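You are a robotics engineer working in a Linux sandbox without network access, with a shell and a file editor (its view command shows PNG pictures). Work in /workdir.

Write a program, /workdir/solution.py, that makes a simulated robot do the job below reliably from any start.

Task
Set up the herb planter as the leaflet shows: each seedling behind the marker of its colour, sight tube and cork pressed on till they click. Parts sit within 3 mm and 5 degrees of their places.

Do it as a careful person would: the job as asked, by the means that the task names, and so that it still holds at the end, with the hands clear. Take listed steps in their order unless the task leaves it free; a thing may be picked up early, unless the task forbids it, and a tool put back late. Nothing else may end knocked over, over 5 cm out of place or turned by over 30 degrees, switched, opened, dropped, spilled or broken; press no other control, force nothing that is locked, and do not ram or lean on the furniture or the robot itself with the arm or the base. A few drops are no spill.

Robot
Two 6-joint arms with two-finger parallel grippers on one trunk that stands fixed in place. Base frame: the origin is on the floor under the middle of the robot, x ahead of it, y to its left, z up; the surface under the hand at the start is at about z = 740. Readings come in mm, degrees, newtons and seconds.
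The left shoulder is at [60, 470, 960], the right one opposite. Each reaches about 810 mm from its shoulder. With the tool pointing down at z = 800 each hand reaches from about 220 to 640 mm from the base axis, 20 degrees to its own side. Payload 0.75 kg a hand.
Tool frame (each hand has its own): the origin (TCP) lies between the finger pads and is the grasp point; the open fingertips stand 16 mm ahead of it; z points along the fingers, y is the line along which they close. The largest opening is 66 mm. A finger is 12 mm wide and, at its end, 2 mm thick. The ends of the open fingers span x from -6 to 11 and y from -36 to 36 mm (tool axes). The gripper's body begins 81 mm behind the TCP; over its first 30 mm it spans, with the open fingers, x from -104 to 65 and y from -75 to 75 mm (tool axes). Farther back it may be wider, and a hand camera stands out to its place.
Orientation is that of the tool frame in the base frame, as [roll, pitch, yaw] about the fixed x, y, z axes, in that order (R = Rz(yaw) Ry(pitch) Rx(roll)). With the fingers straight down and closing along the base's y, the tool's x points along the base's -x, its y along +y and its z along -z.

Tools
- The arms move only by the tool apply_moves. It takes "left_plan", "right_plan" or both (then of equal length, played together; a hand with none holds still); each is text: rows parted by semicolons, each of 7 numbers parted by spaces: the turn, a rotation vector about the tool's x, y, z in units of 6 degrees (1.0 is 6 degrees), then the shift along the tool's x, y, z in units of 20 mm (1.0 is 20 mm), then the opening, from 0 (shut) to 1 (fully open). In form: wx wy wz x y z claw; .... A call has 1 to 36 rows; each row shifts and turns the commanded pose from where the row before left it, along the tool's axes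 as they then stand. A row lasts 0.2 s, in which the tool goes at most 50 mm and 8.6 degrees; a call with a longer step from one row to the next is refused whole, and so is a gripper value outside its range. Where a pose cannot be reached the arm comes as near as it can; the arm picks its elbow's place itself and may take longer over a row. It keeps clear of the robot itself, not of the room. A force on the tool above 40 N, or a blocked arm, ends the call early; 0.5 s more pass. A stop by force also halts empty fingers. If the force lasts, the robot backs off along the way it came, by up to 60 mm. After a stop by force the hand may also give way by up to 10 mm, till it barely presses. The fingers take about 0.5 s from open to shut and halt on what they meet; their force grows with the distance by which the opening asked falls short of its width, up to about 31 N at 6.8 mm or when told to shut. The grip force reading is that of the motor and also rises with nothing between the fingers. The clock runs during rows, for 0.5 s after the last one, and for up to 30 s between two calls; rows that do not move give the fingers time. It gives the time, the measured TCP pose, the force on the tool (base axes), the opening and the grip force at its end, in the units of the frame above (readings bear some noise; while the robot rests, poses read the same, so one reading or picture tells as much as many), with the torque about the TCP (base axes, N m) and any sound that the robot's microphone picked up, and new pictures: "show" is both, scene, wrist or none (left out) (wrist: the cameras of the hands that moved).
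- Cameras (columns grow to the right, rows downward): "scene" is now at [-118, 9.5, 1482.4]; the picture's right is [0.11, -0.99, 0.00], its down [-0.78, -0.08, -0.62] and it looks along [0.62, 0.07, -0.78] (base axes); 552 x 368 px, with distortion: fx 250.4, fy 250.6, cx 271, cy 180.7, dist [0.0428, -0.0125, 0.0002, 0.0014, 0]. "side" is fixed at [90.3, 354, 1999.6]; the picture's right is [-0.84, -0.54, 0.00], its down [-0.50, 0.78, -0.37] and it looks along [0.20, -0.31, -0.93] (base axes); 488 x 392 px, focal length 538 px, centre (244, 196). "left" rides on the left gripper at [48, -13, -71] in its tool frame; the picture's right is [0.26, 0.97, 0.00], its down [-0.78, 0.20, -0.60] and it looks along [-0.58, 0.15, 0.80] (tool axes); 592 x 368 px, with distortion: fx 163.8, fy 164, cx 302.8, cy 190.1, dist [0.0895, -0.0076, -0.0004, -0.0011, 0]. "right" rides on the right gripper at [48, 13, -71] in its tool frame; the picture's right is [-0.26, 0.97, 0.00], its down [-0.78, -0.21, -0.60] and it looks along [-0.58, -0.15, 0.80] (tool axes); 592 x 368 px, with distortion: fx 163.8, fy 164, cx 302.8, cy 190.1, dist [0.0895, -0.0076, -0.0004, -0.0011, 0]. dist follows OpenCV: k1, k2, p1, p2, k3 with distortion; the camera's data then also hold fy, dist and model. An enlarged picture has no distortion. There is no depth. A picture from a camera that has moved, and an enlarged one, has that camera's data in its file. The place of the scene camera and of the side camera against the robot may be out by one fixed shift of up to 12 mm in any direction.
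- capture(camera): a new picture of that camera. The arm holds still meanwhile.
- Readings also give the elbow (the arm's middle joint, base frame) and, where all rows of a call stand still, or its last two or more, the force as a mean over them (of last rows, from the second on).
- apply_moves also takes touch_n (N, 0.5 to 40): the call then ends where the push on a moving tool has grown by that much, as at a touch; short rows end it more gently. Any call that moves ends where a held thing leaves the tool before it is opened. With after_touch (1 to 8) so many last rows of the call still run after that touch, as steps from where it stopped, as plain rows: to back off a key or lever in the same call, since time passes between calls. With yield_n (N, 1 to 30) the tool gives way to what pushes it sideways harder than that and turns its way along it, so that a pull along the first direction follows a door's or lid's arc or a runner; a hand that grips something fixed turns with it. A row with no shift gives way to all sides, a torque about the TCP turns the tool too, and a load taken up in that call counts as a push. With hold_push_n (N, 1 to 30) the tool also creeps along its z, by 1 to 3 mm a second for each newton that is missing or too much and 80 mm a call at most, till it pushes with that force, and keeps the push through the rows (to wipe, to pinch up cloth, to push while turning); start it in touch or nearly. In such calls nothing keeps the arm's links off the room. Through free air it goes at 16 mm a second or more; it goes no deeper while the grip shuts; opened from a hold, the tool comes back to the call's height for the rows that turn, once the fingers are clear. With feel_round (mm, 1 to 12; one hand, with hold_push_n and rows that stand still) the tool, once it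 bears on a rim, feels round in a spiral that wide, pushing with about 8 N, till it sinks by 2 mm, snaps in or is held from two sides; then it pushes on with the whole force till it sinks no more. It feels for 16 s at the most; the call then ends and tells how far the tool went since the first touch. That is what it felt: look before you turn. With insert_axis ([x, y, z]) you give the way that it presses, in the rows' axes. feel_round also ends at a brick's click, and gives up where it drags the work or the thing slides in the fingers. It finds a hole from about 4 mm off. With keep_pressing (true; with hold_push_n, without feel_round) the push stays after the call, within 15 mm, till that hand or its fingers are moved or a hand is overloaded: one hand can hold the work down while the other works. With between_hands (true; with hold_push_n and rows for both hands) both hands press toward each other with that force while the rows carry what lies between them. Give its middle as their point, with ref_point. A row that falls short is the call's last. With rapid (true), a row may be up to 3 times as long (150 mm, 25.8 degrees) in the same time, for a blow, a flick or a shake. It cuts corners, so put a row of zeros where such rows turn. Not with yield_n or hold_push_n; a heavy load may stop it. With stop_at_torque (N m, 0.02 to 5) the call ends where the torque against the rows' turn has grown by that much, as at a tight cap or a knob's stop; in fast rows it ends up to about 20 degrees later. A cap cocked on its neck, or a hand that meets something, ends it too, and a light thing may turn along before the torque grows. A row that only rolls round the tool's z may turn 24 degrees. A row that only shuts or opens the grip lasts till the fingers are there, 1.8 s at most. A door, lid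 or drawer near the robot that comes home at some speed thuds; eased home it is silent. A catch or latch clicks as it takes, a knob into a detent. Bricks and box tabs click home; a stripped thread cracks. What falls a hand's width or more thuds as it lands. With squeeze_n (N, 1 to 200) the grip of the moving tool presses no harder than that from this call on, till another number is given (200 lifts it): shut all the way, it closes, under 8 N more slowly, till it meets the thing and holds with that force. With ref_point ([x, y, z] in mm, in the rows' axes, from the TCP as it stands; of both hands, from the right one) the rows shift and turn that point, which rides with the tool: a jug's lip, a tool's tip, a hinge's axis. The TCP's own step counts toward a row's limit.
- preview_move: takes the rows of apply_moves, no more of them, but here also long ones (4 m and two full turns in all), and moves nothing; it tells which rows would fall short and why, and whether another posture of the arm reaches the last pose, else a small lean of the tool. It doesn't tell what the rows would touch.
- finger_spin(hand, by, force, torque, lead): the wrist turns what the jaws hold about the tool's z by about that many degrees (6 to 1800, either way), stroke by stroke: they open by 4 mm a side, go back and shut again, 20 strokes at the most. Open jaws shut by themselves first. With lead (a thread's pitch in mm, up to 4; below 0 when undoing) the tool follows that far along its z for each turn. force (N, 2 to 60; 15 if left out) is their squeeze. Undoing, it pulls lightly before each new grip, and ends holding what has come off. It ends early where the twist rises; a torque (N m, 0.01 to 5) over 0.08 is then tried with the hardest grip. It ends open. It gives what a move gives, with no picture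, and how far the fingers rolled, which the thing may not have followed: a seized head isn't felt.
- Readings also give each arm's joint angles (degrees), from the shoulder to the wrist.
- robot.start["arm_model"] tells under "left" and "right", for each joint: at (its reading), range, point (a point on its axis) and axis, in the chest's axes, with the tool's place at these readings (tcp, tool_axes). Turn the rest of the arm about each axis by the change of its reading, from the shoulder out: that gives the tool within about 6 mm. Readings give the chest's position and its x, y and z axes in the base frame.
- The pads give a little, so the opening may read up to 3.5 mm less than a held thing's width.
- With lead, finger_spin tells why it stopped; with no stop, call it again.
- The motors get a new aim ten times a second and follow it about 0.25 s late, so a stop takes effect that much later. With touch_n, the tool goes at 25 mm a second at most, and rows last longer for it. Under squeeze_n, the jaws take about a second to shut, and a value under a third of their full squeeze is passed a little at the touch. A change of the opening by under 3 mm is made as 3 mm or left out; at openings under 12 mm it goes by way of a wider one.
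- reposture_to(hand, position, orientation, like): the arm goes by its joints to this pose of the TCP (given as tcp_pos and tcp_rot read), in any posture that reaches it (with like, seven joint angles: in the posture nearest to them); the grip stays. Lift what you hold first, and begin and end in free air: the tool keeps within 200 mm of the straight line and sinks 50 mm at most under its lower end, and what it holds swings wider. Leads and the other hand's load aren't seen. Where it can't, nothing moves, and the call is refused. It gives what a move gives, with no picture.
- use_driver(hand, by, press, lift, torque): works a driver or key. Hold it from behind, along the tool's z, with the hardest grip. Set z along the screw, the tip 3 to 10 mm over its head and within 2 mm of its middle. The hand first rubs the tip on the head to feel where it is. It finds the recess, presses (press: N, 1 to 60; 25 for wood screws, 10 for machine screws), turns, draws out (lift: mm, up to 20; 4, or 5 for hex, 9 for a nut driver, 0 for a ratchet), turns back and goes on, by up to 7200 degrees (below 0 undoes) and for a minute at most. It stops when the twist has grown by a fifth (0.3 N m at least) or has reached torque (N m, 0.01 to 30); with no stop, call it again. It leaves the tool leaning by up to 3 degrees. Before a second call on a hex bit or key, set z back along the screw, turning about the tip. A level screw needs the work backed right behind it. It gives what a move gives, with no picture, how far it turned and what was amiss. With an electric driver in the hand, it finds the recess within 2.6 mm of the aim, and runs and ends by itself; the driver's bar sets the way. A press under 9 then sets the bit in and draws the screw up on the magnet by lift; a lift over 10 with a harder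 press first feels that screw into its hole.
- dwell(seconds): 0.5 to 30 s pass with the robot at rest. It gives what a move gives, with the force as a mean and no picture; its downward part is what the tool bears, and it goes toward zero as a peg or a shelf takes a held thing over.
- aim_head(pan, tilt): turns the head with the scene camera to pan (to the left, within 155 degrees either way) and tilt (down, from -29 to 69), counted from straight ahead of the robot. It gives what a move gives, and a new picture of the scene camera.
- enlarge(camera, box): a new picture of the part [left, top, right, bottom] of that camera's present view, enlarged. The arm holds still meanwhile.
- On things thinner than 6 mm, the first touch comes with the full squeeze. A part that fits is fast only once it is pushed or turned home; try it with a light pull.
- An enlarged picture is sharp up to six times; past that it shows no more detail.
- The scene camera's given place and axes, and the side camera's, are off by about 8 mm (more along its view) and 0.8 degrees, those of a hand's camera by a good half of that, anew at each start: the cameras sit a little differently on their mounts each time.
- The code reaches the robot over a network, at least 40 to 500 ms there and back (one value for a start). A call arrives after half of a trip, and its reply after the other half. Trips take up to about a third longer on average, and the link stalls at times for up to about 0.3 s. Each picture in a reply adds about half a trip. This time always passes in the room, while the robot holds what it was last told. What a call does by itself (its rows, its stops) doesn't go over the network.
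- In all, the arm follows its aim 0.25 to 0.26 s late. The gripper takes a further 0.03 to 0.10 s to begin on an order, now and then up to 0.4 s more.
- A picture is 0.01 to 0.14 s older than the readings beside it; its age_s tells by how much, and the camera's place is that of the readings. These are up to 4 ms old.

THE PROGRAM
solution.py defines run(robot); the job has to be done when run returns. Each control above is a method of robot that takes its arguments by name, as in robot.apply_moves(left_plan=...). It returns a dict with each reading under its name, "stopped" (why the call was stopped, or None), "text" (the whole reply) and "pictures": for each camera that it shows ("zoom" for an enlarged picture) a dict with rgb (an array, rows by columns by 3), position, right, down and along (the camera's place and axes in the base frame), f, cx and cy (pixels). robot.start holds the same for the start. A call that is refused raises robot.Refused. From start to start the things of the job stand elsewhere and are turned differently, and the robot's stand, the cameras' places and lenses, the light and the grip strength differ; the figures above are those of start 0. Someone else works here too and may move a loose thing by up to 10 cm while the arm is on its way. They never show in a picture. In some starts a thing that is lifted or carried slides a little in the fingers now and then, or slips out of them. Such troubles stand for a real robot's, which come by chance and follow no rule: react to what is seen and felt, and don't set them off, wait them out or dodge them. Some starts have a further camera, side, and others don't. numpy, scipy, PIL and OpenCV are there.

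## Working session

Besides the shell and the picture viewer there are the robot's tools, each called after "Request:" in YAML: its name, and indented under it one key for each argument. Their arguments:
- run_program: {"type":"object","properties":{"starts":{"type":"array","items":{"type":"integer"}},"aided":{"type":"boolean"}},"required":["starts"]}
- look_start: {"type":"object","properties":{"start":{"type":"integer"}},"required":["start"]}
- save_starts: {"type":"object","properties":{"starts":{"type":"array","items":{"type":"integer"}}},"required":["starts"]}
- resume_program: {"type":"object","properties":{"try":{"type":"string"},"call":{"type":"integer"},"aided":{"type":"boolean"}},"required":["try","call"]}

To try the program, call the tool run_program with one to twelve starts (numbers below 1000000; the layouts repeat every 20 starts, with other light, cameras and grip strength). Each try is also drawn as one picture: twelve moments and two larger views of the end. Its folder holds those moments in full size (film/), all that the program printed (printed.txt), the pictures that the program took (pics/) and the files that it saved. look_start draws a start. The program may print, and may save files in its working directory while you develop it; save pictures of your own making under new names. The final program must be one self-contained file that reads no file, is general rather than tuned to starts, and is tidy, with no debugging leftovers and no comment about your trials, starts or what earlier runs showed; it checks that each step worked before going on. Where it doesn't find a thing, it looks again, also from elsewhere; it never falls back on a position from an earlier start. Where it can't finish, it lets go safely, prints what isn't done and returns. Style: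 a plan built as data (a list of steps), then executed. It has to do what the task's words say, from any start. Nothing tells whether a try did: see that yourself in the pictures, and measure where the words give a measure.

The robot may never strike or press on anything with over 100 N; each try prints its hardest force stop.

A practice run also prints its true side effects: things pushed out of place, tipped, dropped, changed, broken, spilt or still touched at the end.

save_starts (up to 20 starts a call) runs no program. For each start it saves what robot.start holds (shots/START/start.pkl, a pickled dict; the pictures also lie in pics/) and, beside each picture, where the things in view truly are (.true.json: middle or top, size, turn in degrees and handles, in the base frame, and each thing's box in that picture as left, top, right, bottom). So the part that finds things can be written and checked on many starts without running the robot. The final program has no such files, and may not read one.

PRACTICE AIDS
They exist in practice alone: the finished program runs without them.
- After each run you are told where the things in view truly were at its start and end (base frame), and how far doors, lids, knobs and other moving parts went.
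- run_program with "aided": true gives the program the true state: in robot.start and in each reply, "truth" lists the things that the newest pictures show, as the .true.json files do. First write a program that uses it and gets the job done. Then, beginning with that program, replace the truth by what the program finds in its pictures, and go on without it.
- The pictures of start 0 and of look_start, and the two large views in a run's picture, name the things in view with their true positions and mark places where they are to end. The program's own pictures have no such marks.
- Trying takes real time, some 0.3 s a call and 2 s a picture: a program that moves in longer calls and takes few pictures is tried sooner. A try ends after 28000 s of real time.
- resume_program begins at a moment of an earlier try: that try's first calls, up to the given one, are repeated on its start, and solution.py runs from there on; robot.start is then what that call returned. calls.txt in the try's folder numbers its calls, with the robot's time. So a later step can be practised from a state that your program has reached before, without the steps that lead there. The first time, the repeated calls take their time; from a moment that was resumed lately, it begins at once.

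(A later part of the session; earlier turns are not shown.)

Request:
run_program:
  starts: [0,6,8,10,14,11]
  aided: true

```text
start 0: the program ran to its end; ended at 876 s after 567 calls; force stops 0; side effects: none; picture: runs/023_start0/film.png
truly, at the start (base frame, mm): level float middle [390.0, 195.0, 785.0], turned -90.0 degrees; bamboo deck middle [394.0, -5.0, 763.0], turned -90.0 degrees; slotted plant pot middle [305.0, 190.0, 771.0], turned -90.0 degrees; basil seedling middle [305.0, -123.0, 790.0], turned -90.0 degrees; basil marker middle [530.0, -210.0, 779.0], turned -90.0 degrees; slotted plant pot middle [305.0, 107.0, 771.0], turned -90.0 degrees; chives seedling middle [305.0, -193.0, 797.0], turned -90.0 degrees; chives marker middle [390.0, -210.0, 779.0], turned -90.0 degrees; slotted plant pot middle [305.0, 24.0, 771.0], turned -90.0 degrees; parsley seedling middle [305.0, -53.0, 787.0], turned -90.0 degrees; parsley marker middle [460.0, -210.0, 779.0], turned -90.0 degrees; clear sight tube middle [535.0, 195.0, 774.0], turned -90.0 degrees; cork stopper middle [465.0, 197.0, 765.0], turned -90.0 degrees; potting board middle [430.0, -5.0, 754.0], turned -90.0 degrees; blue planter trough middle [503.0, -5.0, 777.0], turned -90.0 degrees; knurled gland nut middle [333.0, -325.0, 747.0], turned -90.0 degrees
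truly, at the end (base frame, mm): level float middle [511.0, 118.0, 792.0], turned -100.0 degrees; bamboo deck middle [510.0, -4.0, 807.0], turned -90.0 degrees; slotted plant pot middle [511.0, 65.0, 805.0], turned -133.0 degrees; basil seedling middle [511.0, 65.0, 828.0], turned -85.0 degrees; basil marker middle [467.0, 65.0, 807.0], turned -90.0 degrees; slotted plant pot middle [511.0, -5.0, 805.0], turned -110.0 degrees; chives seedling middle [511.0, -5.0, 835.0], turned -35.0 degrees; chives marker middle [466.0, -5.0, 807.0], turned -90.0 degrees; slotted plant pot middle [511.0, -74.0, 805.0], turned -100.0 degrees; parsley seedling middle [512.0, -73.0, 825.0], turned -114.0 degrees; parsley marker middle [466.0, -75.0, 807.0], turned -90.0 degrees; clear sight tube middle [510.0, 119.0, 835.0], turned -90.0 degrees; cork stopper middle [511.0, -127.0, 813.0], turned -155.0 degrees; knurled gland nut middle [333.0, -325.0, 747.0], turned -90.0 degrees; green index cap middle [312.0, -502.0, 747.0], turned -90.0 degrees; knurled gland nut middle [402.0, -325.0, 747.0], turned -90.0 degrees

start 6: the program ran to its end; ended at 1420 s after 773 calls; force stops 2, the hardest at 40 N; side effects: none; picture: runs/023_start6/film.png
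truly, at the start (base frame, mm): level float middle [490.0, 245.0, 785.0], turned -90.0 degrees; bamboo deck middle [494.0, 45.0, 763.0], turned -90.0 degrees; slotted plant pot middle [405.0, 240.0, 771.0], turned -90.0 degrees; basil seedling middle [405.0, -73.0, 790.0], turned -90.0 degrees; basil marker middle [630.0, -160.0, 779.0], turned -90.0 degrees; slotted plant pot middle [405.0, 157.0, 771.0], turned -90.0 degrees; chives seedling middle [405.0, -143.0, 797.0], turned -90.0 degrees; chives marker middle [490.0, -160.0, 779.0], turned -90.0 degrees; slotted plant pot middle [405.0, 74.0, 771.0], turned -90.0 degrees; parsley seedling middle [405.0, -3.0, 787.0], turned -90.0 degrees; parsley marker middle [560.0, -160.0, 779.0], turned -90.0 degrees; clear sight tube middle [635.0, 245.0, 774.0], turned -90.0 degrees; cork stopper middle [565.0, 247.0, 765.0], turned -90.0 degrees; knurled gland nut middle [433.0, -275.0, 747.0], turned -90.0 degrees; potting board middle [530.0, 45.0, 754.0], turned -90.0 degrees; knurled gland nut middle [502.0, -275.0, 747.0], turned -90.0 degrees
truly, at the end (base frame, mm): level float middle [570.0, 127.0, 792.0], turned -97.0 degrees; bamboo deck middle [576.0, 4.0, 807.0], turned -87.0 degrees; slotted plant pot middle [573.0, 73.0, 805.0], turned -65.0 degrees; basil seedling middle [574.0, 73.0, 828.0], turned -97.0 degrees; basil marker middle [528.0, 71.0, 807.0], turned -87.0 degrees; slotted plant pot middle [577.0, 4.0, 805.0], turned -20.0 degrees; chives seedling middle [577.0, 4.0, 835.0], turned -42.0 degrees; chives marker middle [530.0, 2.0, 807.0], turned -85.0 degrees; slotted plant pot middle [580.0, -67.0, 805.0], turned -64.0 degrees; parsley seedling middle [580.0, -67.0, 825.0], turned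 -44.0 degrees; parsley marker middle [556.0, -168.0, 779.0], turned -90.0 degrees; clear sight tube middle [570.0, 126.0, 835.0], turned -88.0 degrees; cork stopper middle [582.0, -119.0, 813.0], turned -162.0 degrees; green index cap middle [412.0, -452.0, 747.0], turned -90.0 degrees; red index cap middle [412.0, -512.0, 747.0], turned -90.0 degrees; knurled gland nut middle [433.0, -275.0, 747.0], turned -90.0 degrees

start 8: the program ran to its end; ended at 266 s after 154 calls; force stops 0; side effects: planter deck is still touched; picture: runs/023_start8/film.png
truly, at the start (base frame, mm): level float middle [440.0, 145.0, 785.0], turned -90.0 degrees; bamboo deck middle [444.0, -55.0, 763.0], turned -90.0 degrees; slotted plant pot middle [355.0, 140.0, 771.0], turned -90.0 degrees; basil seedling middle [355.0, -173.0, 790.0], turned -90.0 degrees; basil marker middle [580.0, -260.0, 779.0], turned -90.0 degrees; slotted plant pot middle [355.0, 57.0, 771.0], turned -90.0 degrees; chives seedling middle [355.0, -243.0, 797.0], turned -90.0 degrees; chives marker middle [440.0, -260.0, 779.0], turned -90.0 degrees; slotted plant pot middle [355.0, -26.0, 771.0], turned -90.0 degrees; parsley seedling middle [355.0, -103.0, 787.0], turned -90.0 degrees; parsley marker middle [510.0, -260.0, 779.0], turned -90.0 degrees; clear sight tube middle [585.0, 145.0, 774.0], turned -90.0 degrees; cork stopper middle [515.0, 147.0, 765.0], turned -90.0 degrees; knurled gland nut middle [383.0, -375.0, 747.0], turned -90.0 degrees; potting board middle [480.0, -55.0, 754.0], turned -90.0 degrees; knurled gland nut middle [452.0, -375.0, 747.0], turned -90.0 degrees
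truly, at the end (base frame, mm): level float middle [561.0, 68.0, 792.0], turned -100.0 degrees; bamboo deck middle [295.0, 281.0, 1008.0], turned -90.0 degrees; slotted plant pot middle [355.0, 140.0, 771.0], turned -90.0 degrees; basil seedling middle [355.0, -173.0, 790.0], turned -90.0 degrees; basil marker middle [580.0, -260.0, 779.0], turned -90.0 degrees; slotted plant pot middle [355.0, 57.0, 771.0], turned -90.0 degrees; chives seedling middle [355.0, -243.0, 797.0], turned -90.0 degrees; chives marker middle [440.0, -260.0, 779.0], turned -90.0 degrees; slotted plant pot middle [355.0, -26.0, 771.0], turned -90.0 degrees; parsley seedling middle [355.0, -103.0, 787.0], turned -90.0 degrees; parsley marker middle [510.0, -260.0, 779.0], turned -90.0 degrees; clear sight tube middle [585.0, 145.0, 774.0], turned -90.0 degrees; cork stopper middle [515.0, 147.0, 765.0], turned -90.0 degrees; knurled gland nut middle [383.0, -375.0, 747.0], turned -90.0 degrees; knurled gland nut middle [452.0, -375.0, 747.0], turned -90.0 degrees; green index cap middle [362.0, -552.0, 747.0], turned -90.0 degrees

start 10: the program ran to its end; ended at 937 s after 579 calls; force stops 0; side effects: none; picture: runs/023_start10/film.png
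truly, at the start (base frame, mm): level float middle [440.0, 245.0, 785.0], turned -90.0 degrees; bamboo deck middle [444.0, 45.0, 763.0], turned -90.0 degrees; slotted plant pot middle [355.0, 240.0, 771.0], turned -90.0 degrees; basil seedling middle [355.0, -73.0, 790.0], turned -90.0 degrees; basil marker middle [580.0, -160.0, 779.0], turned -90.0 degrees; slotted plant pot middle [355.0, 157.0, 771.0], turned -90.0 degrees; chives seedling middle [355.0, -143.0, 797.0], turned -90.0 degrees; chives marker middle [440.0, -160.0, 779.0], turned -90.0 degrees; slotted plant pot middle [355.0, 74.0, 771.0], turned -90.0 degrees; parsley seedling middle [355.0, -3.0, 787.0], turned -90.0 degrees; parsley marker middle [510.0, -160.0, 779.0], turned -90.0 degrees; clear sight tube middle [585.0, 245.0, 774.0], turned -90.0 degrees; cork stopper middle [515.0, 247.0, 765.0], turned -90.0 degrees; blue planter trough middle [553.0, 45.0, 777.0], turned -90.0 degrees; potting board middle [480.0, 45.0, 754.0], turned -90.0 degrees; breakfast tray middle [488.0, 444.0, 756.0], turned -90.0 degrees
truly, at the end (base frame, mm): level float middle [560.0, 169.0, 792.0], turned -90.0 degrees; bamboo deck middle [561.0, 46.0, 807.0], turned -90.0 degrees; slotted plant pot middle [561.0, 116.0, 805.0], turned -69.0 degrees; basil seedling middle [355.0, -73.0, 790.0], turned -90.0 degrees; basil marker middle [580.0, -160.0, 779.0], turned -90.0 degrees; slotted plant pot middle [561.0, 46.0, 805.0], turned -41.0 degrees; chives seedling middle [355.0, -143.0, 797.0], turned -90.0 degrees; chives marker middle [440.0, -160.0, 779.0], turned -90.0 degrees; slotted plant pot middle [561.0, -23.0, 805.0], turned -42.0 degrees; parsley seedling middle [562.0, -22.0, 825.0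], turned -70.0 degrees; parsley marker middle [510.0, -160.0, 779.0], turned -90.0 degrees; clear sight tube middle [561.0, 169.0, 835.0], turned -100.0 degrees; cork stopper middle [561.0, -77.0, 813.0], turned -165.0 degrees; green index cap middle [362.0, -452.0, 747.0], turned -90.0 degrees; red index cap middle [362.0, -512.0, 747.0], turned -90.0 degrees; knurled gland nut middle [383.0, -275.0, 747.0], turned -90.0 degrees

start 14: the program ran to its end; ended at 957 s after 644 calls; force stops 0; side effects: none; picture: runs/023_start14/film.png
truly, at the start (base frame, mm): level float middle [390.0, 95.0, 785.0], turned -90.0 degrees; bamboo deck middle [394.0, -105.0, 763.0], turned -90.0 degrees; slotted plant pot middle [305.0, 90.0, 771.0], turned -90.0 degrees; basil seedling middle [305.0, -223.0, 790.0], turned -90.0 degrees; basil marker middle [530.0, -310.0, 779.0], turned -90.0 degrees; slotted plant pot middle [305.0, 7.0, 771.0], turned -90.0 degrees; chives seedling middle [305.0, -293.0, 797.0], turned -90.0 degrees; chives marker middle [390.0, -310.0, 779.0], turned -90.0 degrees; slotted plant pot middle [305.0, -76.0, 771.0], turned -90.0 degrees; parsley seedling middle [305.0, -153.0, 787.0], turned -90.0 degrees; parsley marker middle [460.0, -310.0, 779.0], turned -90.0 degrees; clear sight tube middle [535.0, 95.0, 774.0], turned -90.0 degrees; cork stopper middle [465.0, 97.0, 765.0], turned -90.0 degrees; potting board middle [430.0, -105.0, 754.0], turned -90.0 degrees; blue planter trough middle [503.0, -105.0, 777.0], turned -90.0 degrees; knurled gland nut middle [333.0, -425.0, 747.0], turned -90.0 degrees
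truly, at the end (base frame, mm): level float middle [511.0, 18.0, 792.0], turned -100.0 degrees; bamboo deck middle [510.0, -104.0, 807.0], turned -90.0 degrees; slotted plant pot middle [511.0, -33.0, 805.0], turned -110.0 degrees; basil seedling middle [511.0, -33.0, 828.0], turned -32.0 degrees; basil marker middle [466.0, -35.0, 807.0], turned -90.0 degrees; slotted plant pot middle [511.0, -104.0, 805.0], turned -112.0 degrees; chives seedling middle [511.0, -103.0, 835.0], turned -96.0 degrees; chives marker middle [466.0, -104.0, 807.0], turned -90.0 degrees; slotted plant pot middle [511.0, -173.0, 805.0], turned -98.0 degrees; parsley seedling middle [511.0, -173.0, 825.0], turned -105.0 degrees; parsley marker middle [467.0, -174.0, 807.0], turned -90.0 degrees; clear sight tube middle [511.0, 19.0, 835.0], turned -102.0 degrees; cork stopper middle [510.0, -227.0, 813.0], turned -20.0 degrees; knurled gland nut middle [333.0, -425.0, 747.0], turned -90.0 degrees; knurled gland nut middle [402.0, -425.0, 747.0], turned -90.0 degrees; knurled gland nut middle [471.0, -425.0, 747.0], turned -90.0 degrees

start 11: the program ran to its end; ended at 1592 s after 1021 calls; force stops 0; side effects: none; picture: runs/023_start11/film.png
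truly, at the start (base frame, mm): level float middle [440.0, 195.0, 785.0], turned -90.0 degrees; bamboo deck middle [444.0, -5.0, 763.0], turned -90.0 degrees; slotted plant pot middle [355.0, 190.0, 771.0], turned -90.0 degrees; basil seedling middle [355.0, -123.0, 790.0], turned -90.0 degrees; basil marker middle [580.0, -210.0, 779.0], turned -90.0 degrees; slotted plant pot middle [355.0, 107.0, 771.0], turned -90.0 degrees; chives seedling middle [355.0, -193.0, 797.0], turned -90.0 degrees; chives marker middle [440.0, -210.0, 779.0], turned -90.0 degrees; slotted plant pot middle [355.0, 24.0, 771.0], turned -90.0 degrees; parsley seedling middle [355.0, -53.0, 787.0], turned -90.0 degrees; parsley marker middle [510.0, -210.0, 779.0], turned -90.0 degrees; clear sight tube middle [585.0, 195.0, 774.0], turned -90.0 degrees; cork stopper middle [515.0, 197.0, 765.0], turned -90.0 degrees; potting board middle [480.0, -5.0, 754.0], turned -90.0 degrees; knurled gland nut middle [383.0, -325.0, 747.0], turned -90.0 degrees; knurled gland nut middle [452.0, -325.0, 747.0], turned -90.0 degrees
truly, at the end (base frame, mm): level float middle [561.0, 119.0, 792.0], turned -104.0 degrees; bamboo deck middle [562.0, -3.0, 807.0], turned -90.0 degrees; slotted plant pot middle [562.0, 67.0, 805.0], turned -52.0 degrees; basil seedling middle [356.0, -123.0, 790.0], turned -90.0 degrees; basil marker middle [581.0, -210.0, 779.0], turned -90.0 degrees; slotted plant pot middle [562.0, -4.0, 805.0], turned -73.0 degrees; chives seedling middle [356.0, -193.0, 797.0], turned -90.0 degrees; chives marker middle [441.0, -210.0, 779.0], turned -90.0 degrees; slotted plant pot middle [562.0, -74.0, 805.0], turned -111.0 degrees; parsley seedling middle [562.0, -75.0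, 825.0], turned -29.0 degrees; parsley marker middle [511.0, -210.0, 779.0], turned -90.0 degrees; clear sight tube middle [561.0, 120.0, 835.0], turned -100.0 degrees; cork stopper middle [562.0, -126.0, 813.0], turned -166.0 degrees; green index cap middle [362.0, -502.0, 747.0], turned -90.0 degrees; knurled gland nut middle [383.0, -325.0, 747.0], turned -90.0 degrees; red index cap middle [362.0, -562.0, 747.0], turned -90.0 degrees
```

```bash
cd /workdir; pkill -f "free -m"; sort -n /tmp/mem.txt | tail -1; cat > dev/tr <<'E'
#!/bin/bash
# troubles of runs
for d in /workdir/runs/$1; do echo "== $(basename $d)"; grep -v "^#[0-9]* \+\(fit\|off\|line_up\|sink\|push\|shut\|FETCH\|PUT\|PRESS\|calib\)" $d/dev.txt | grep -v "\] -\?[0-9.]* [0-9]* \[\|heard: snap" | sed -E 's/ +/ /g' | cut -c1-${W:-170} | awk '{k=$0; sub(/#[0-9]+/,"",k); if (c[k]++<1) print}' | head -${N:-14}; done
E
chmod +x dev/tr; dev/tr '023*'
```

```text
1108
== 023_start0
#7 survey missing [] 
cork: the cork does not sit in its place
#163 survey missing [] float 0.00
Not done: []
#567 END real 1101s cpu 286s
== 023_start10
#7 survey missing [] 
cork: the cork does not sit in its place
#183 survey missing [] float 0.00
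parsley seedling: the parsley seedling does not sit in its place
Not done: ['parsley seedling', 'basil seedling', 'chives seedling', 'basil marker', 'chives marker', 'parsley marker']
#579 END real 1069s cpu 285s
== 023_start11
#9 survey missing [] 
float: the float does not sit in its place
deck: the deck does not go into its place
#294 survey missing ['deck'] cork 0.57
 TILTED bamboo deck [284.0, 278.0, 1008.0] -89.0 18
#536 survey missing ['deck'] 
 TILTED bamboo deck [283.0, 276.0, 1006.0] -90.0 18
cork: the left camera does not show the cork where it was
#615 survey missing [] float 0.00
chives pot: the pot does not sit in its place
parsley seedling: the parsley seedling does not sit in its place
Not done: ['parsley seedling', 'basil seedling', 'chives seedling', 'basil marker', 'chives marker', 'parsley marker']
#1021 END real 1868s cpu 470s
== 023_start14
#7 survey missing [] 
float: the float does not sit in its place
#644 survey missing [] float 0.00
Not done: []
#644 END real 1172s cpu 279s
== 023_start6
#7 survey missing [] 
deck: the deck does not sit in its place
parsley seedling: the parsley seedling does not sit in its place
#438 survey missing [] float 0.00
basil seedling: the basil seedling does not sit in its place
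chives marker: the right camera does not show the chives marker where it was
 #762 ['stops so far: 1, the hardest at 40 N', 'stopped in row 6 (right hand): the force on the tool passed its limit at 40 N (the readings are from after the stop); the 
chives marker: stopped in row 6 (right hand): the force on the tool passed its limit at 40 N (the readings are from after the stop); the commanded pose is now the measure
 #763 ['stops so far: 2, the hardest at 40 N', 'stopped in row 7 (right hand): the arm was blocked; the commanded pose is now the measured one']
chives marker: stopped in row 7 (right hand): the arm was blocked; the commanded pose is now the measured one
 #764 ['stops so far: 3, the hardest at 40 N', 'stopped in row 7 (right hand): the force on the tool passed its limit at 40 N (the readings are from after the stop); the 
chives marker: stopped in row 7 (right hand): the force on the tool passed its limit at 40 N (the readings are from after the stop); the commanded pose is now the measure
 #765 ['stops so far: 3, the hardest at 40 N', 'stopped in row 7 (right hand): the held thing left the tool; the commanded pose is now the measured one']
chives marker: the chives marker has slipped out of the right hand
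== 023_start8
#7 survey missing [] 
deck: the deck sticks on the way to its seat
#84 survey missing ['deck'] 
 TILTED bamboo deck [288.0, 283.0, 1004.0] -91.0 30
 TILTED bamboo deck [288.0, 276.0, 1004.0] -91.0 32
 TILTED bamboo deck [292.0, 281.0, 1007.0] -91.0 33
 TILTED bamboo deck [289.0, 282.0, 1014.0] -91.0 31
 TILTED bamboo deck [291.0, 276.0, 1008.0] -91.0 32
 TILTED bamboo deck [295.0, 281.0, 1008.0] -90.0 31
Not done: ['deck', 'sight tube', 'cork', 'basil pot', 'chives pot', 'parsley pot', 'parsley seedling', 'basil seedling', 'chives seedling', 'basil marker', 'chives marker
#154 END real 334s cpu 85s
```

```bash
cd /workdir; W=200 dev/lg 023_start8 46 98; echo ======; W=200 dev/lg 023_start10 0 9999 | grep -n "FETCH parsley seedling" | head -2
```

```text
#46 line_up 8 [0 -0.1 0 -0.4 0.2 -0.3] up 10.6
#48 sink 2 [-1.9 -1.1 -3.8 -0.5 0.4 -0.1] F [-1.6 1.4 2]
#50 fit1 left d=[0.2 0.1 -0.2 0 0 -0.1] 0.88 | trough [0 0.2 0 0 0 0] 1708/0.91 | float [-0.1 0 0.4 -0.1 0.1 0.2] 249/0.97
#50 off [-1.5 -1.1 19.8 -0.3 0.4 -0.3] gap 6.7 F [-1.6 1.4 2]
#53 fit1 left d=[-1.3 0.1 0.1 -0.1 -0.4 0.1] 0.85 | trough [-1.2 0 0 0 0 -0.2] 1257/0.90 | float [0.7 -0.1 -0.3 0 -1.2 0.1] 146/0.98
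#53 off [0.6 -2.4 -0.2 -1 -1.4 -0.1] gap 6.7 F [-1.3 0.2 3.4]
#58 fit1 left d=[0.4 0.2 0 0 0.1 -0.2] 0.88 | float [0 0.6 0.1 -0.3 -0.5 0] 206/0.96
#58 off [0.6 -2 0 -1.4 -1.9 -0.3] gap 19.7 F [0.6 -0.1 -2.3]
#58 FETCH deck [455.3 -49.8 752] lean 0 left h1 t30 t 95.8
#60 fit1 left d=[0.3 -0.7 -0.4 0 0.3 0.1] 0.92 | deck [-0.6 -0.4 0 0 0 -0.1] 505/0.88
#64 fit1 left d=[0.2 -0.3 -0.1 0 0.2 0.2] 0.82 | deck [0 -0.1 0 0 0 -0.4] 991/0.68
#64 line_up 0 [-0.6 -0.1 0 -0.1 0.2 0.5] up 8.6
#66 sink 2 [-0.3 0.1 0.1 -0.2 0.2 0.3] F [-0.3 -1.1 1.1]
#67 shut 54.0
#69 fit2 left d=[-1.5 -1.7 1.3 -0.2 0.2 0] 0.95 | deck [-0.1 0.4 -0.4 -0.3 -0.3 -0.2] 816/0.82
#70 PUT stop (np.float64(-45.0), np.float64(70.0), np.float64(0.0)) gap 54.0 h1 t30
#73 fit2 left d=[-0.3 1.2 0.8 0.3 0.7 0.3] 0.83 | board [0 0 0 0 0 0] 96/0.97 | deck [0.2 0.2 -0.3 0.3 -0.1 -0.1] 1096/0.86
#73 off [-3.4 4.4 14.7 0 0.9 -0.2] gap 54.0 F [0.5 0 0.2]
#76 fit2 left d=[-0.5 0.5 0.6 -0.7 0.1 0.1] 0.85 | board [0 0 0 0 0 0] 143/0.88 | deck [-0.1 0.2 -0.2 -0.3 1.4 0.5] 1072/0.88
#76 off [4.3 -3 13.7 -0.2 0.1 -0.5] gap 54.0 F [-9.2 9.5 21]
#77 push 5 [-0.6 0.3 -2 0.9 -0.2 -1.1] F [6.3 -5.9 6.4]
#79 fit1 left d=[-0.2 0.9 -0.7 -0.7 -0.3 -0.1] 0.85 | board [0 0 0 0 0 0] 91/0.87 | deck [0.1 0.1 0 -0.1 -0.1 -0.2] 1089/0.85
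#79 off [-0.2 0.4 11.9 0.7 -0.4 -0.9] gap 54.0 F [6.3 -5.9 6.4]
deck: the deck sticks on the way to its seat
#84 survey missing ['deck'] 
 TILTED bamboo deck [288.0, 283.0, 1004.0] -91.0 30
#84 PUT stop (np.float64(-45.0), np.float64(70.0), np.float64(0.0)) gap 54.0 h1 t31
#87 fit1 left d=[0.3 1.2 -0.6 -0.6 -0.3 -0.3] 0.88 | board [0 0 0 0 0 0] 84/0.89 | deck [0 0 -0.1 -0.1 -0.1 0] 1097/0.83
#87 off [-1.1 1.2 12.3 0.2 -0.5 -0.4] gap 54.0 F [-0.7 -0.4 5.7]
#90 fit2 left d=[-0.5 0.3 0.2 -0.1 0.1 -0.1] 0.88 | board [0 0 0 0 0 0] 126/0.96 | deck [-0.1 0 0 0 1 0.2] 1081/0.87
#90 off [2.5 -4.7 12.8 -0.1 -0.5 -1.2] gap 54.0 F [-9 9.1 20.5]
#91 push 5 [-1.2 -2.3 -1.8 0.9 -0.3 -1.8] F [5.9 -5.7 8.4]
#93 fit2 left d=[0.6 0.3 -0.5 0 -0.2 0.2] 0.82 | board [0 0 0 0 0 0] 99/0.93 | ?pot 159/0.26 | deck [0 0 0.1 0 0 0] 1085/0.85
#93 off [-0.7 -2.1 10.7 0.9 -0.3 -1.7] gap 54.0 F [5.9 -5.7 8.4]
deck: the deck sticks on the way to its seat
#98 survey missing ['deck'] 
 TILTED bamboo deck [288.0, 276.0, 1004.0] -91.0 32
#98 PUT stop (np.float64(-45.0), np.float64(70.0), np.float64(0.0)) gap 54.0 h1 t32
======
199:#340 FETCH parsley seedling [365 -8.2 752] lean 0 right h15 t30 t 521.3
221:#376 FETCH parsley seedling [565.3 -31.6 790.5] lean 4 right h44 t31 t 579.0
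```

```bash
cd /workdir; for r in 0 10 11 14 6; do echo == $r; W=200 dev/lg 023_start$r | grep -B4 "does not sit" | grep -v "fit.*trough\|push" | head -14; done
```

```text
== 0
#154 fit1 left d=[0.3 0.7 0.4 -0.1 0.1 -0.2] 0.92 | board [0 0 0 0 0 0] 24/0.96 | cork [-0.1 0 -0.1 -0.1 1.5 0.1] 244/0.94
#154 off [1.9 1 -0.2 1 0.8 -0.2] gap 30.2 F [0 -0.3 4.8]
#159 fit1 left d=[0.3 0.2 1.2 -0.1 0.1 -0.2] 0.93 | cork [0 0.9 -0.4 1.3 0.7 0] 295/0.92
#159 off [3.2 1.8 -0.4 2.1 1.4 -0.1] gap 43.2 F [1.9 -3.7 -2.7]
cork: the cork does not sit in its place
== 10
#174 fit1 left d=[0.2 -0.2 -0.1 0 0 -0.2] 0.88 | board [0 0 0 0 0 0] 20/0.95 | cork [0.1 0 0 0.1 0.1 -0.1] 239/0.88
#174 off [2.3 -0.1 -0.8 -0.4 -0.2 -0.6] gap 30.4 F [-3.6 4.4 1.4]
#179 fit1 left d=[0.6 0.3 0.2 -0.1 -0.1 -0.1] 0.90 | cork [0.1 1.1 -0.7 2.4 1.7 0] 288/0.92
#179 off [3.5 -0.1 -0.5 2 1.2 -0.7] gap 43.5 F [1.3 -1.6 -2.4]
cork: the cork does not sit in its place
--
#367 fit1 right d=[0.4 0.5 0.2 -0.1 0.1 -0.1] 0.88 | parsley seedling [0.5 0 -0.2 0 2.6 0] 219/0.86
#367 off [-1.9 0.7 0.8 0.8 2.3 -0.3] gap 31.7 F [1.7 1.1 9.2]
#372 fit1 right d=[-0.2 0.5 0.4 -0.1 -0.2 -0.4] 0.90 | parsley seedling [-1.1 -0.2 -0.4 -1.2 1.1 0] 265/0.84
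#372 off [-4.1 1.6 1 1.1 4.3 -0.4] gap 44.8 F [0.8 0.3 -3.2]
parsley seedling: the parsley seedling does not sit in its place
--
#404 fit1 right d=[0.1 0.1 0.2 0 0.3 0] 0.86 | parsley seedling [0.6 0 0 -0.1 2 0.2] 210/0.89
#404 off [-2 1 1.2 0.6 1.8 -0.4] gap 32.0 F [-1.3 -2.2 4]
== 11
#48 off [1.1 -2.3 0 -0.9 -0.9 0] gap 6.8 F [-2.4 1.6 1.8]
#53 fit1 left d=[-0.3 -0.9 0.8 0 0 0] 0.92 | float [-0.8 -0.3 0.1 -0.7 -1.6 0] 184/0.92
#53 off [1.3 -2.7 -1.4 -1.9 -2.9 0] gap 19.8 F [0.6 0.8 -3]
float: the float does not sit in its place
--
#722 fit2 right d=[0.3 -1.5 1 -0.6 0.3 -0.2] 0.79 | board [0 0 0 0 0 0] 78/0.74 | pot [0 -0.1 0.3 -0.1 0.9 0.2] 461/0.84
#722 off [-1 0.8 0.8 -0.8 0.2 -0.1] gap 51.1 F [1.6 0.5 4.5]
#727 fit2 right d=[0 0.6 -0.5 0.5 -0.2 0.3] 0.85 | pot [-0.1 1 -0.9 0.5 0.5 0] 655/0.89
#727 off [-1.3 2.9 0.2 -0.1 0.6 -0.4] gap 64.1 F [5 5.4 -3.4]
chives pot: the pot does not sit in its place
--
#822 fit1 right d=[0.6 -0.3 -0.1 0 0 0] 0.89 | parsley seedling [0.7 0.1 0.5 -0.5 3 1.1] 211/0.93
#822 off [-2.1 1.2 1.1 1 2.5 -0.7] gap 32.0 F [-3.6 -2.5 12]
#827 fit1 right d=[-1.2 0.5 0.5 0 -0.3 -0.1] 0.81 | parsley seedling [-1.5 -0.3 -0.8 -1 0.7 0] 266/0.83
== 14
#108 off [-1.8 -3 1.1 -1.2 1.1 -0.3] gap 6.8 F [3.8 3.9 6.5]
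#113 fit2 right d=[-0.2 -0.9 0.9 0.3 -0.2 0.1] 0.89 | float [-0.5 -1 0.9 2.5 -2.3 0] 220/0.82
#113 off [-2.2 -3.5 2.1 1.3 -1.2 -0.3] gap 19.8 F [0.2 0.6 -3]
float: the float does not sit in its place
== 6
#67 fit1 left d=[-0.2 -0.2 0.3 0 -0.1 -0.1] 0.95 | board [0 0 0 0 0 0] 216/0.93 | deck [0.1 -0.2 -0.3 -0.4 0.2 0] 1063/0.92
#67 off [4.2 -0.6 0.9 0.1 -0.5 0.4] gap 54.0 F [-2.3 2.6 1.5]
#72 fit1 left d=[0.4 -0.1 0.2 0 0.2 0.2] 0.90 | deck [-0.2 0.1 -1.4 0.1 0.6 -0.2] 1433/0.86
#72 off [4.4 -0.9 0.1 0.2 0 0.3] gap 66.1 F [0.4 -0.8 -3.2]
deck: the deck does not sit in its place
--
#429 fit1 right d=[-0.1 -0.2 0.1 0 0.1 0.1] 0.83 | parsley seedling [0.4 0.3 -0.6 0 1.3 0] 220/0.85
#429 off [-1.4 1.2 1 0.2 1.2 -0.1] gap 31.9 F [-3.1 -2.2 3.6]
#434 fit2 right d=[0 -0.1 0.2 0 -0.1 -0.1] 0.68 | parsley seedling [-1 -1.3 -0.9 -1 1.7 0] 285/0.76
#434 off [-2.9 0.9 0.2 0.9 3.1 -0.4] gap 45.1 F [0.3 0.3 -2]
parsley seedling: the parsley seedling does not sit in its place
--
#495 fit1 left d=[-0.3 0.3 0.2 0 0 -0.1] 0.88 | basil seedling [1 -0.1 0 0.3 2.8 -0.8] 200/0.90
#495 off [-2.9 -0.1 1.2 -0.3 2.2 1.4] gap 31.9 F [-2.9 1.3 5.7]
```

```bash
cd /workdir; ls; wc -l src/*.py; cat dev/build.sh; cat dev/wrap.py; cat dev/opt.json 2>/dev/null; ls runs | tail -20
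```

```text
dev
pics
runs
shots
solution.py
src
start0
   84 src/10_base.py
  156 src/20_shapes.py
  156 src/25_kit.py
  380 src/30_vision.py
   62 src/40_chain.py
  193 src/45_bench.py
  235 src/50_hand.py
  206 src/55_reach.py
  275 src/60_job.py
 1747 total
#!/bin/bash
cd /workdir
python3 - "$@" <<'P'
import glob,sys
s='\n\n\n'.join(open(f).read().strip('\n') for f in sorted(glob.glob('src/*.py')))+'\n'
if 'final' not in sys.argv: s+=open('dev/wrap.py').read()
open('solution.py','w').write(s);compile(s,'s','exec');print(len(s.split('\n')),'lines')
P


# ======================= development only =======================
import pickle, time, traceback, os, glob, json
np.set_printoptions(precision=1, suppress=True, linewidth=220)
LOG, TRUTH, CALLS = [], {}, [0]
_DEV = open('dev.txt', 'w'); _print = print
def print(*a, **k):
    k.pop('flush', None); _print(*a, file=_DEV, flush=True, **k)
OPT = json.load(open('/workdir/dev/opt.json')) if os.path.exists('/workdir/dev/opt.json') else {}
class Spy:
    def __init__(s, robot): s._r = robot; s.start = robot.start; s.Refused = robot.Refused; s.t = 0
    def __getattr__(s, name):
        def call(**k):
            CALLS[0] += 1
            r = getattr(s._r, name)(**k); s.t = r.get('t', s.t)
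            for p in (r.get('pictures') or {}).values(): p['call'] = CALLS[0]
            if r.get('truth'): TRUTH['now'] = r['truth']
            extra = [l for l in r['text'].split('\n') if not l.startswith(('left', 'right', 'chest', 't:', 'head')) and name == 'apply_moves']
            if extra: print('      #%d' % CALLS[0], extra)
            return r
        return call
def say(*a): print('#%d' % CALLS[0], *a, flush=True)
_vinit = View.__init__
def _vi(s, picture, mount=None): _vinit(s, picture, mount); s.call = picture.get('call')
View.__init__ = _vi
NAMES = {id(k.shape): n for n, k in KINDS.items()}
LAST = {}
_frun = Fit.run
def _fr(s, views, reaches):
    before, b0 = [b.pose for b in s.bodies], s.bearer
    _frun(s, views, reaches)
    e = dict(calls=[v.call for v in views], mount=views[0].mount, bearer=b0, start=s.start, slack=s.slacks[0], reaches=reaches, out=(s.bearer, s.doubt), truth=TRUTH.get('now'), tag=LAST.get('tag'), gap=LAST.get('gap'),
             bodies=[dict(name=NAMES.get(id(b.shape)), before=p, start=b.start, pose=b.pose, slack=b.slack, rides=b.rides, used=b.used, pivot=b.pivot[:3, 3], seen=b.seen, support=b.support) for b, p in zip(s.bodies, before)])
    if reaches in ((2, 2), (30, 10, 5, 3)) or len(views) > 1: LOG.append(e)
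    if LAST.get('tag'):
        if reaches not in ((2, 2), (30, 10, 5, 3)):
            LAST['n'] = LAST.get('n', 0) + 1
            return s
        t = 'fit%d %s d=%s %.2f' % (LAST.pop('n', 0), LAST['tag'], step_between(s.start, s.bearer), s.support)
        for b, q in zip(s.bodies, e['bodies']):
            if b.rides and b.used or q['name'] and q['name'] == LAST.get('focus') and np.allclose(b.start, LAST.get('fpose')):
                t += ' | %s %s %d/%.2f' % (q['name'], -b.way_back(), b.seen, b.support)
            elif q['name'] and b.seen > 20 and b.support < 0.35: t += ' | ?%s %d/%.2f' % (q['name'], b.seen, b.support)
        say('   ', t)
    return s
Fit.run = _fr
def wrap(cls, name, before=None, after=None):
    f = getattr(cls, name)
    def g(s, *a, **k):
        if before: before(s, *a, **k)
        try: return f(s, *a, **k)
        finally:
            if after: after(s, *a, **k)
    setattr(cls, name, g)
def _lb(s, hand, focus=None, *a, **k): LAST.update(tag=hand.side, gap=hand.gap, focus=focus and focus.name, fpose=focus.pose if focus else np.eye(4))
def _la(s, hand, *a, **k):
    LAST['tag'] = None
    if LAST.get('put'):
        part, step, spin = LAST['put']
        P = hand.pose @ hand.hold if hand.part else part.pose
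        if P is not None: say('      off', step_between(spin, inverse(s.bench.seat(step)) @ P), 'gap', hand.gap, 'F', hand.force)
wrap(Job, 'look', _lb, _la)
wrap(Job, 'calibrate', lambda s, h: LAST.update(tag='cal ' + h.side, gap=60, focus=None, fpose=np.eye(4)), lambda s, h: (LAST.update(tag=None), say('calibrated', h.side, h.mount[:3, 3], LAST.get('sharp'), 'true-read', step_between(h.read_pose, h.pose))))
_fm = find_mount
def find_mount(*a):
    r = _fm(*a); LAST['sharp'] = '%.2f' % r[1]; return r
def _desc(T): return 'h%.0f t%.0f' % (np.degrees(np.arctan2(-T[0, 1], T[1, 1])), np.degrees(np.arccos(-T[2, 2])))
wrap(Job, 'fetch', lambda s, part, grip: say('FETCH', part.name, part.pose[:3, 3], 'lean %.0f' % lean_of(part.pose), grip.hand.side, _desc(part.pose @ grip.tool), 't', s.robot.t))
wrap(Job, 'put', lambda s, h, step, spin: (LAST.update(put=(h.part, step, spin)), say('PUT', step.name, step.at if step.name == 'stop' else '', 'gap', h.gap, _desc(s.bench.seat(step) @ spin @ inverse(h.hold)))), lambda s, *a: LAST.update(put=None))
wrap(Job, 'press', lambda s, part: say('PRESS', part.name))
def _lu(s, goal, point, within):
    lv = carry(goal, point)[2]
    say('      line_up %d' % (CALLS[0] - LAST['c']), step_between(goal @ pose(point), s.gauge.pose(s.dipped(s.angles, point, lv)) @ pose(point)), 'up %.1f' % (carry(s.pose, point)[2] - lv)); LAST['goal'] = goal
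wrap(Hand, 'line_up', lambda s, *a: LAST.update(c=CALLS[0]), _lu)
wrap(Hand, 'sink', lambda s, *a: LAST.update(c=CALLS[0]), lambda s, point, h: say('      sink %d' % (CALLS[0] - LAST['c']), step_between(LAST['goal'] @ pose(point), s.pose @ pose(point)), 'F', s.force))
wrap(Hand, 'set_fingers', None, lambda s, o, **k: o == 0 and say('      shut', s.gap))
wrap(Hand, 'push', None, lambda s, goal, point, force: say('      push', force, step_between(goal @ pose(point), s.pose @ pose(point)), 'F', s.force))
def _sv(s, *a):
    e = LOG[-1] if LOG else {}
    say('survey missing', [p.name for p in s.parts if p.pose is None], ' '.join('%s %.2f' % (b['name'].replace('seedling', 's').replace('marker', 'm'), b['support']) for b in e.get('bodies', ()) if b['name'] and b['support'] < 0.65))
    for q in TRUTH.get('now') or ():
        if q['tilt'] > 5: print('   TILTED', q['name'], q['centre'], q['yaw'], q['tilt'])
wrap(Bench, 'survey', None, _sv)
import io
class _P(pickle.Pickler):
    def persistent_id(s, o):
        if isinstance(o, Spy): return ('robot', 0)
        if isinstance(o, Kind): return ('kind', [n for n, k in KINDS.items() if k is o][0])
        if isinstance(o, Step) and o in PLAN: return ('step', PLAN.index(o))
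        if isinstance(o, type) and globals().get(o.__name__) is o and o.__module__ == Job.__module__: return ('cls', o.__name__)
class _U(pickle.Unpickler):
    def persistent_load(s, p): return {'robot': lambda: LAST['robot'], 'kind': lambda: KINDS[p[1]], 'step': lambda: PLAN[p[1]], 'cls': lambda: globals()[p[1]]}[p[0]]()
STATES = {}
def _dump(s, *a):
    f = io.BytesIO(); _P(f).dump(s.__dict__); STATES[CALLS[0]] = f.getvalue()
    pickle.dump(STATES, open('states.pkl', 'wb'))
wrap(Job, 'advance', _dump)
_jinit = Job.__init__
def _ji(s, robot):
    LAST['robot'] = robot
    if OPT.get('resume'):
        r, c = OPT['resume']; CALLS[0] = c
        s.__dict__.update(_U(io.BytesIO(pickle.load(open('/workdir/runs/%s/states.pkl' % r, 'rb'))[c])).load())
    else: _jinit(s, robot)
Job.__init__ = _ji
_run = run
def run(robot):
    t = time.time()
    if OPT.get('steps'):
        _co = Job.carry_out
        Job.carry_out = lambda s, step: _co(s, step) if PLAN.index(step) in OPT['steps'] else True
    try: _run(Spy(robot))
    except Exception: print(traceback.format_exc())
    for q in TRUTH.get('now') or (): print(q['name'], q['centre'], q['yaw'], q['tilt'], q['foot_top_z'])
    pickle.dump(LOG, open('log.pkl', 'wb'))
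    say('END real %.0fs cpu %.0fs' % (time.time() - t, time.process_time()))
{}
016_start0
017_start0
017_start1
017_start3
018_start0
018_start1
018_start3
018_start8
019_start0
020_start3
021_start0
021_start1
022_start1
022_start3
023_start0
023_start10
023_start11
023_start14
023_start6
023_start8
```

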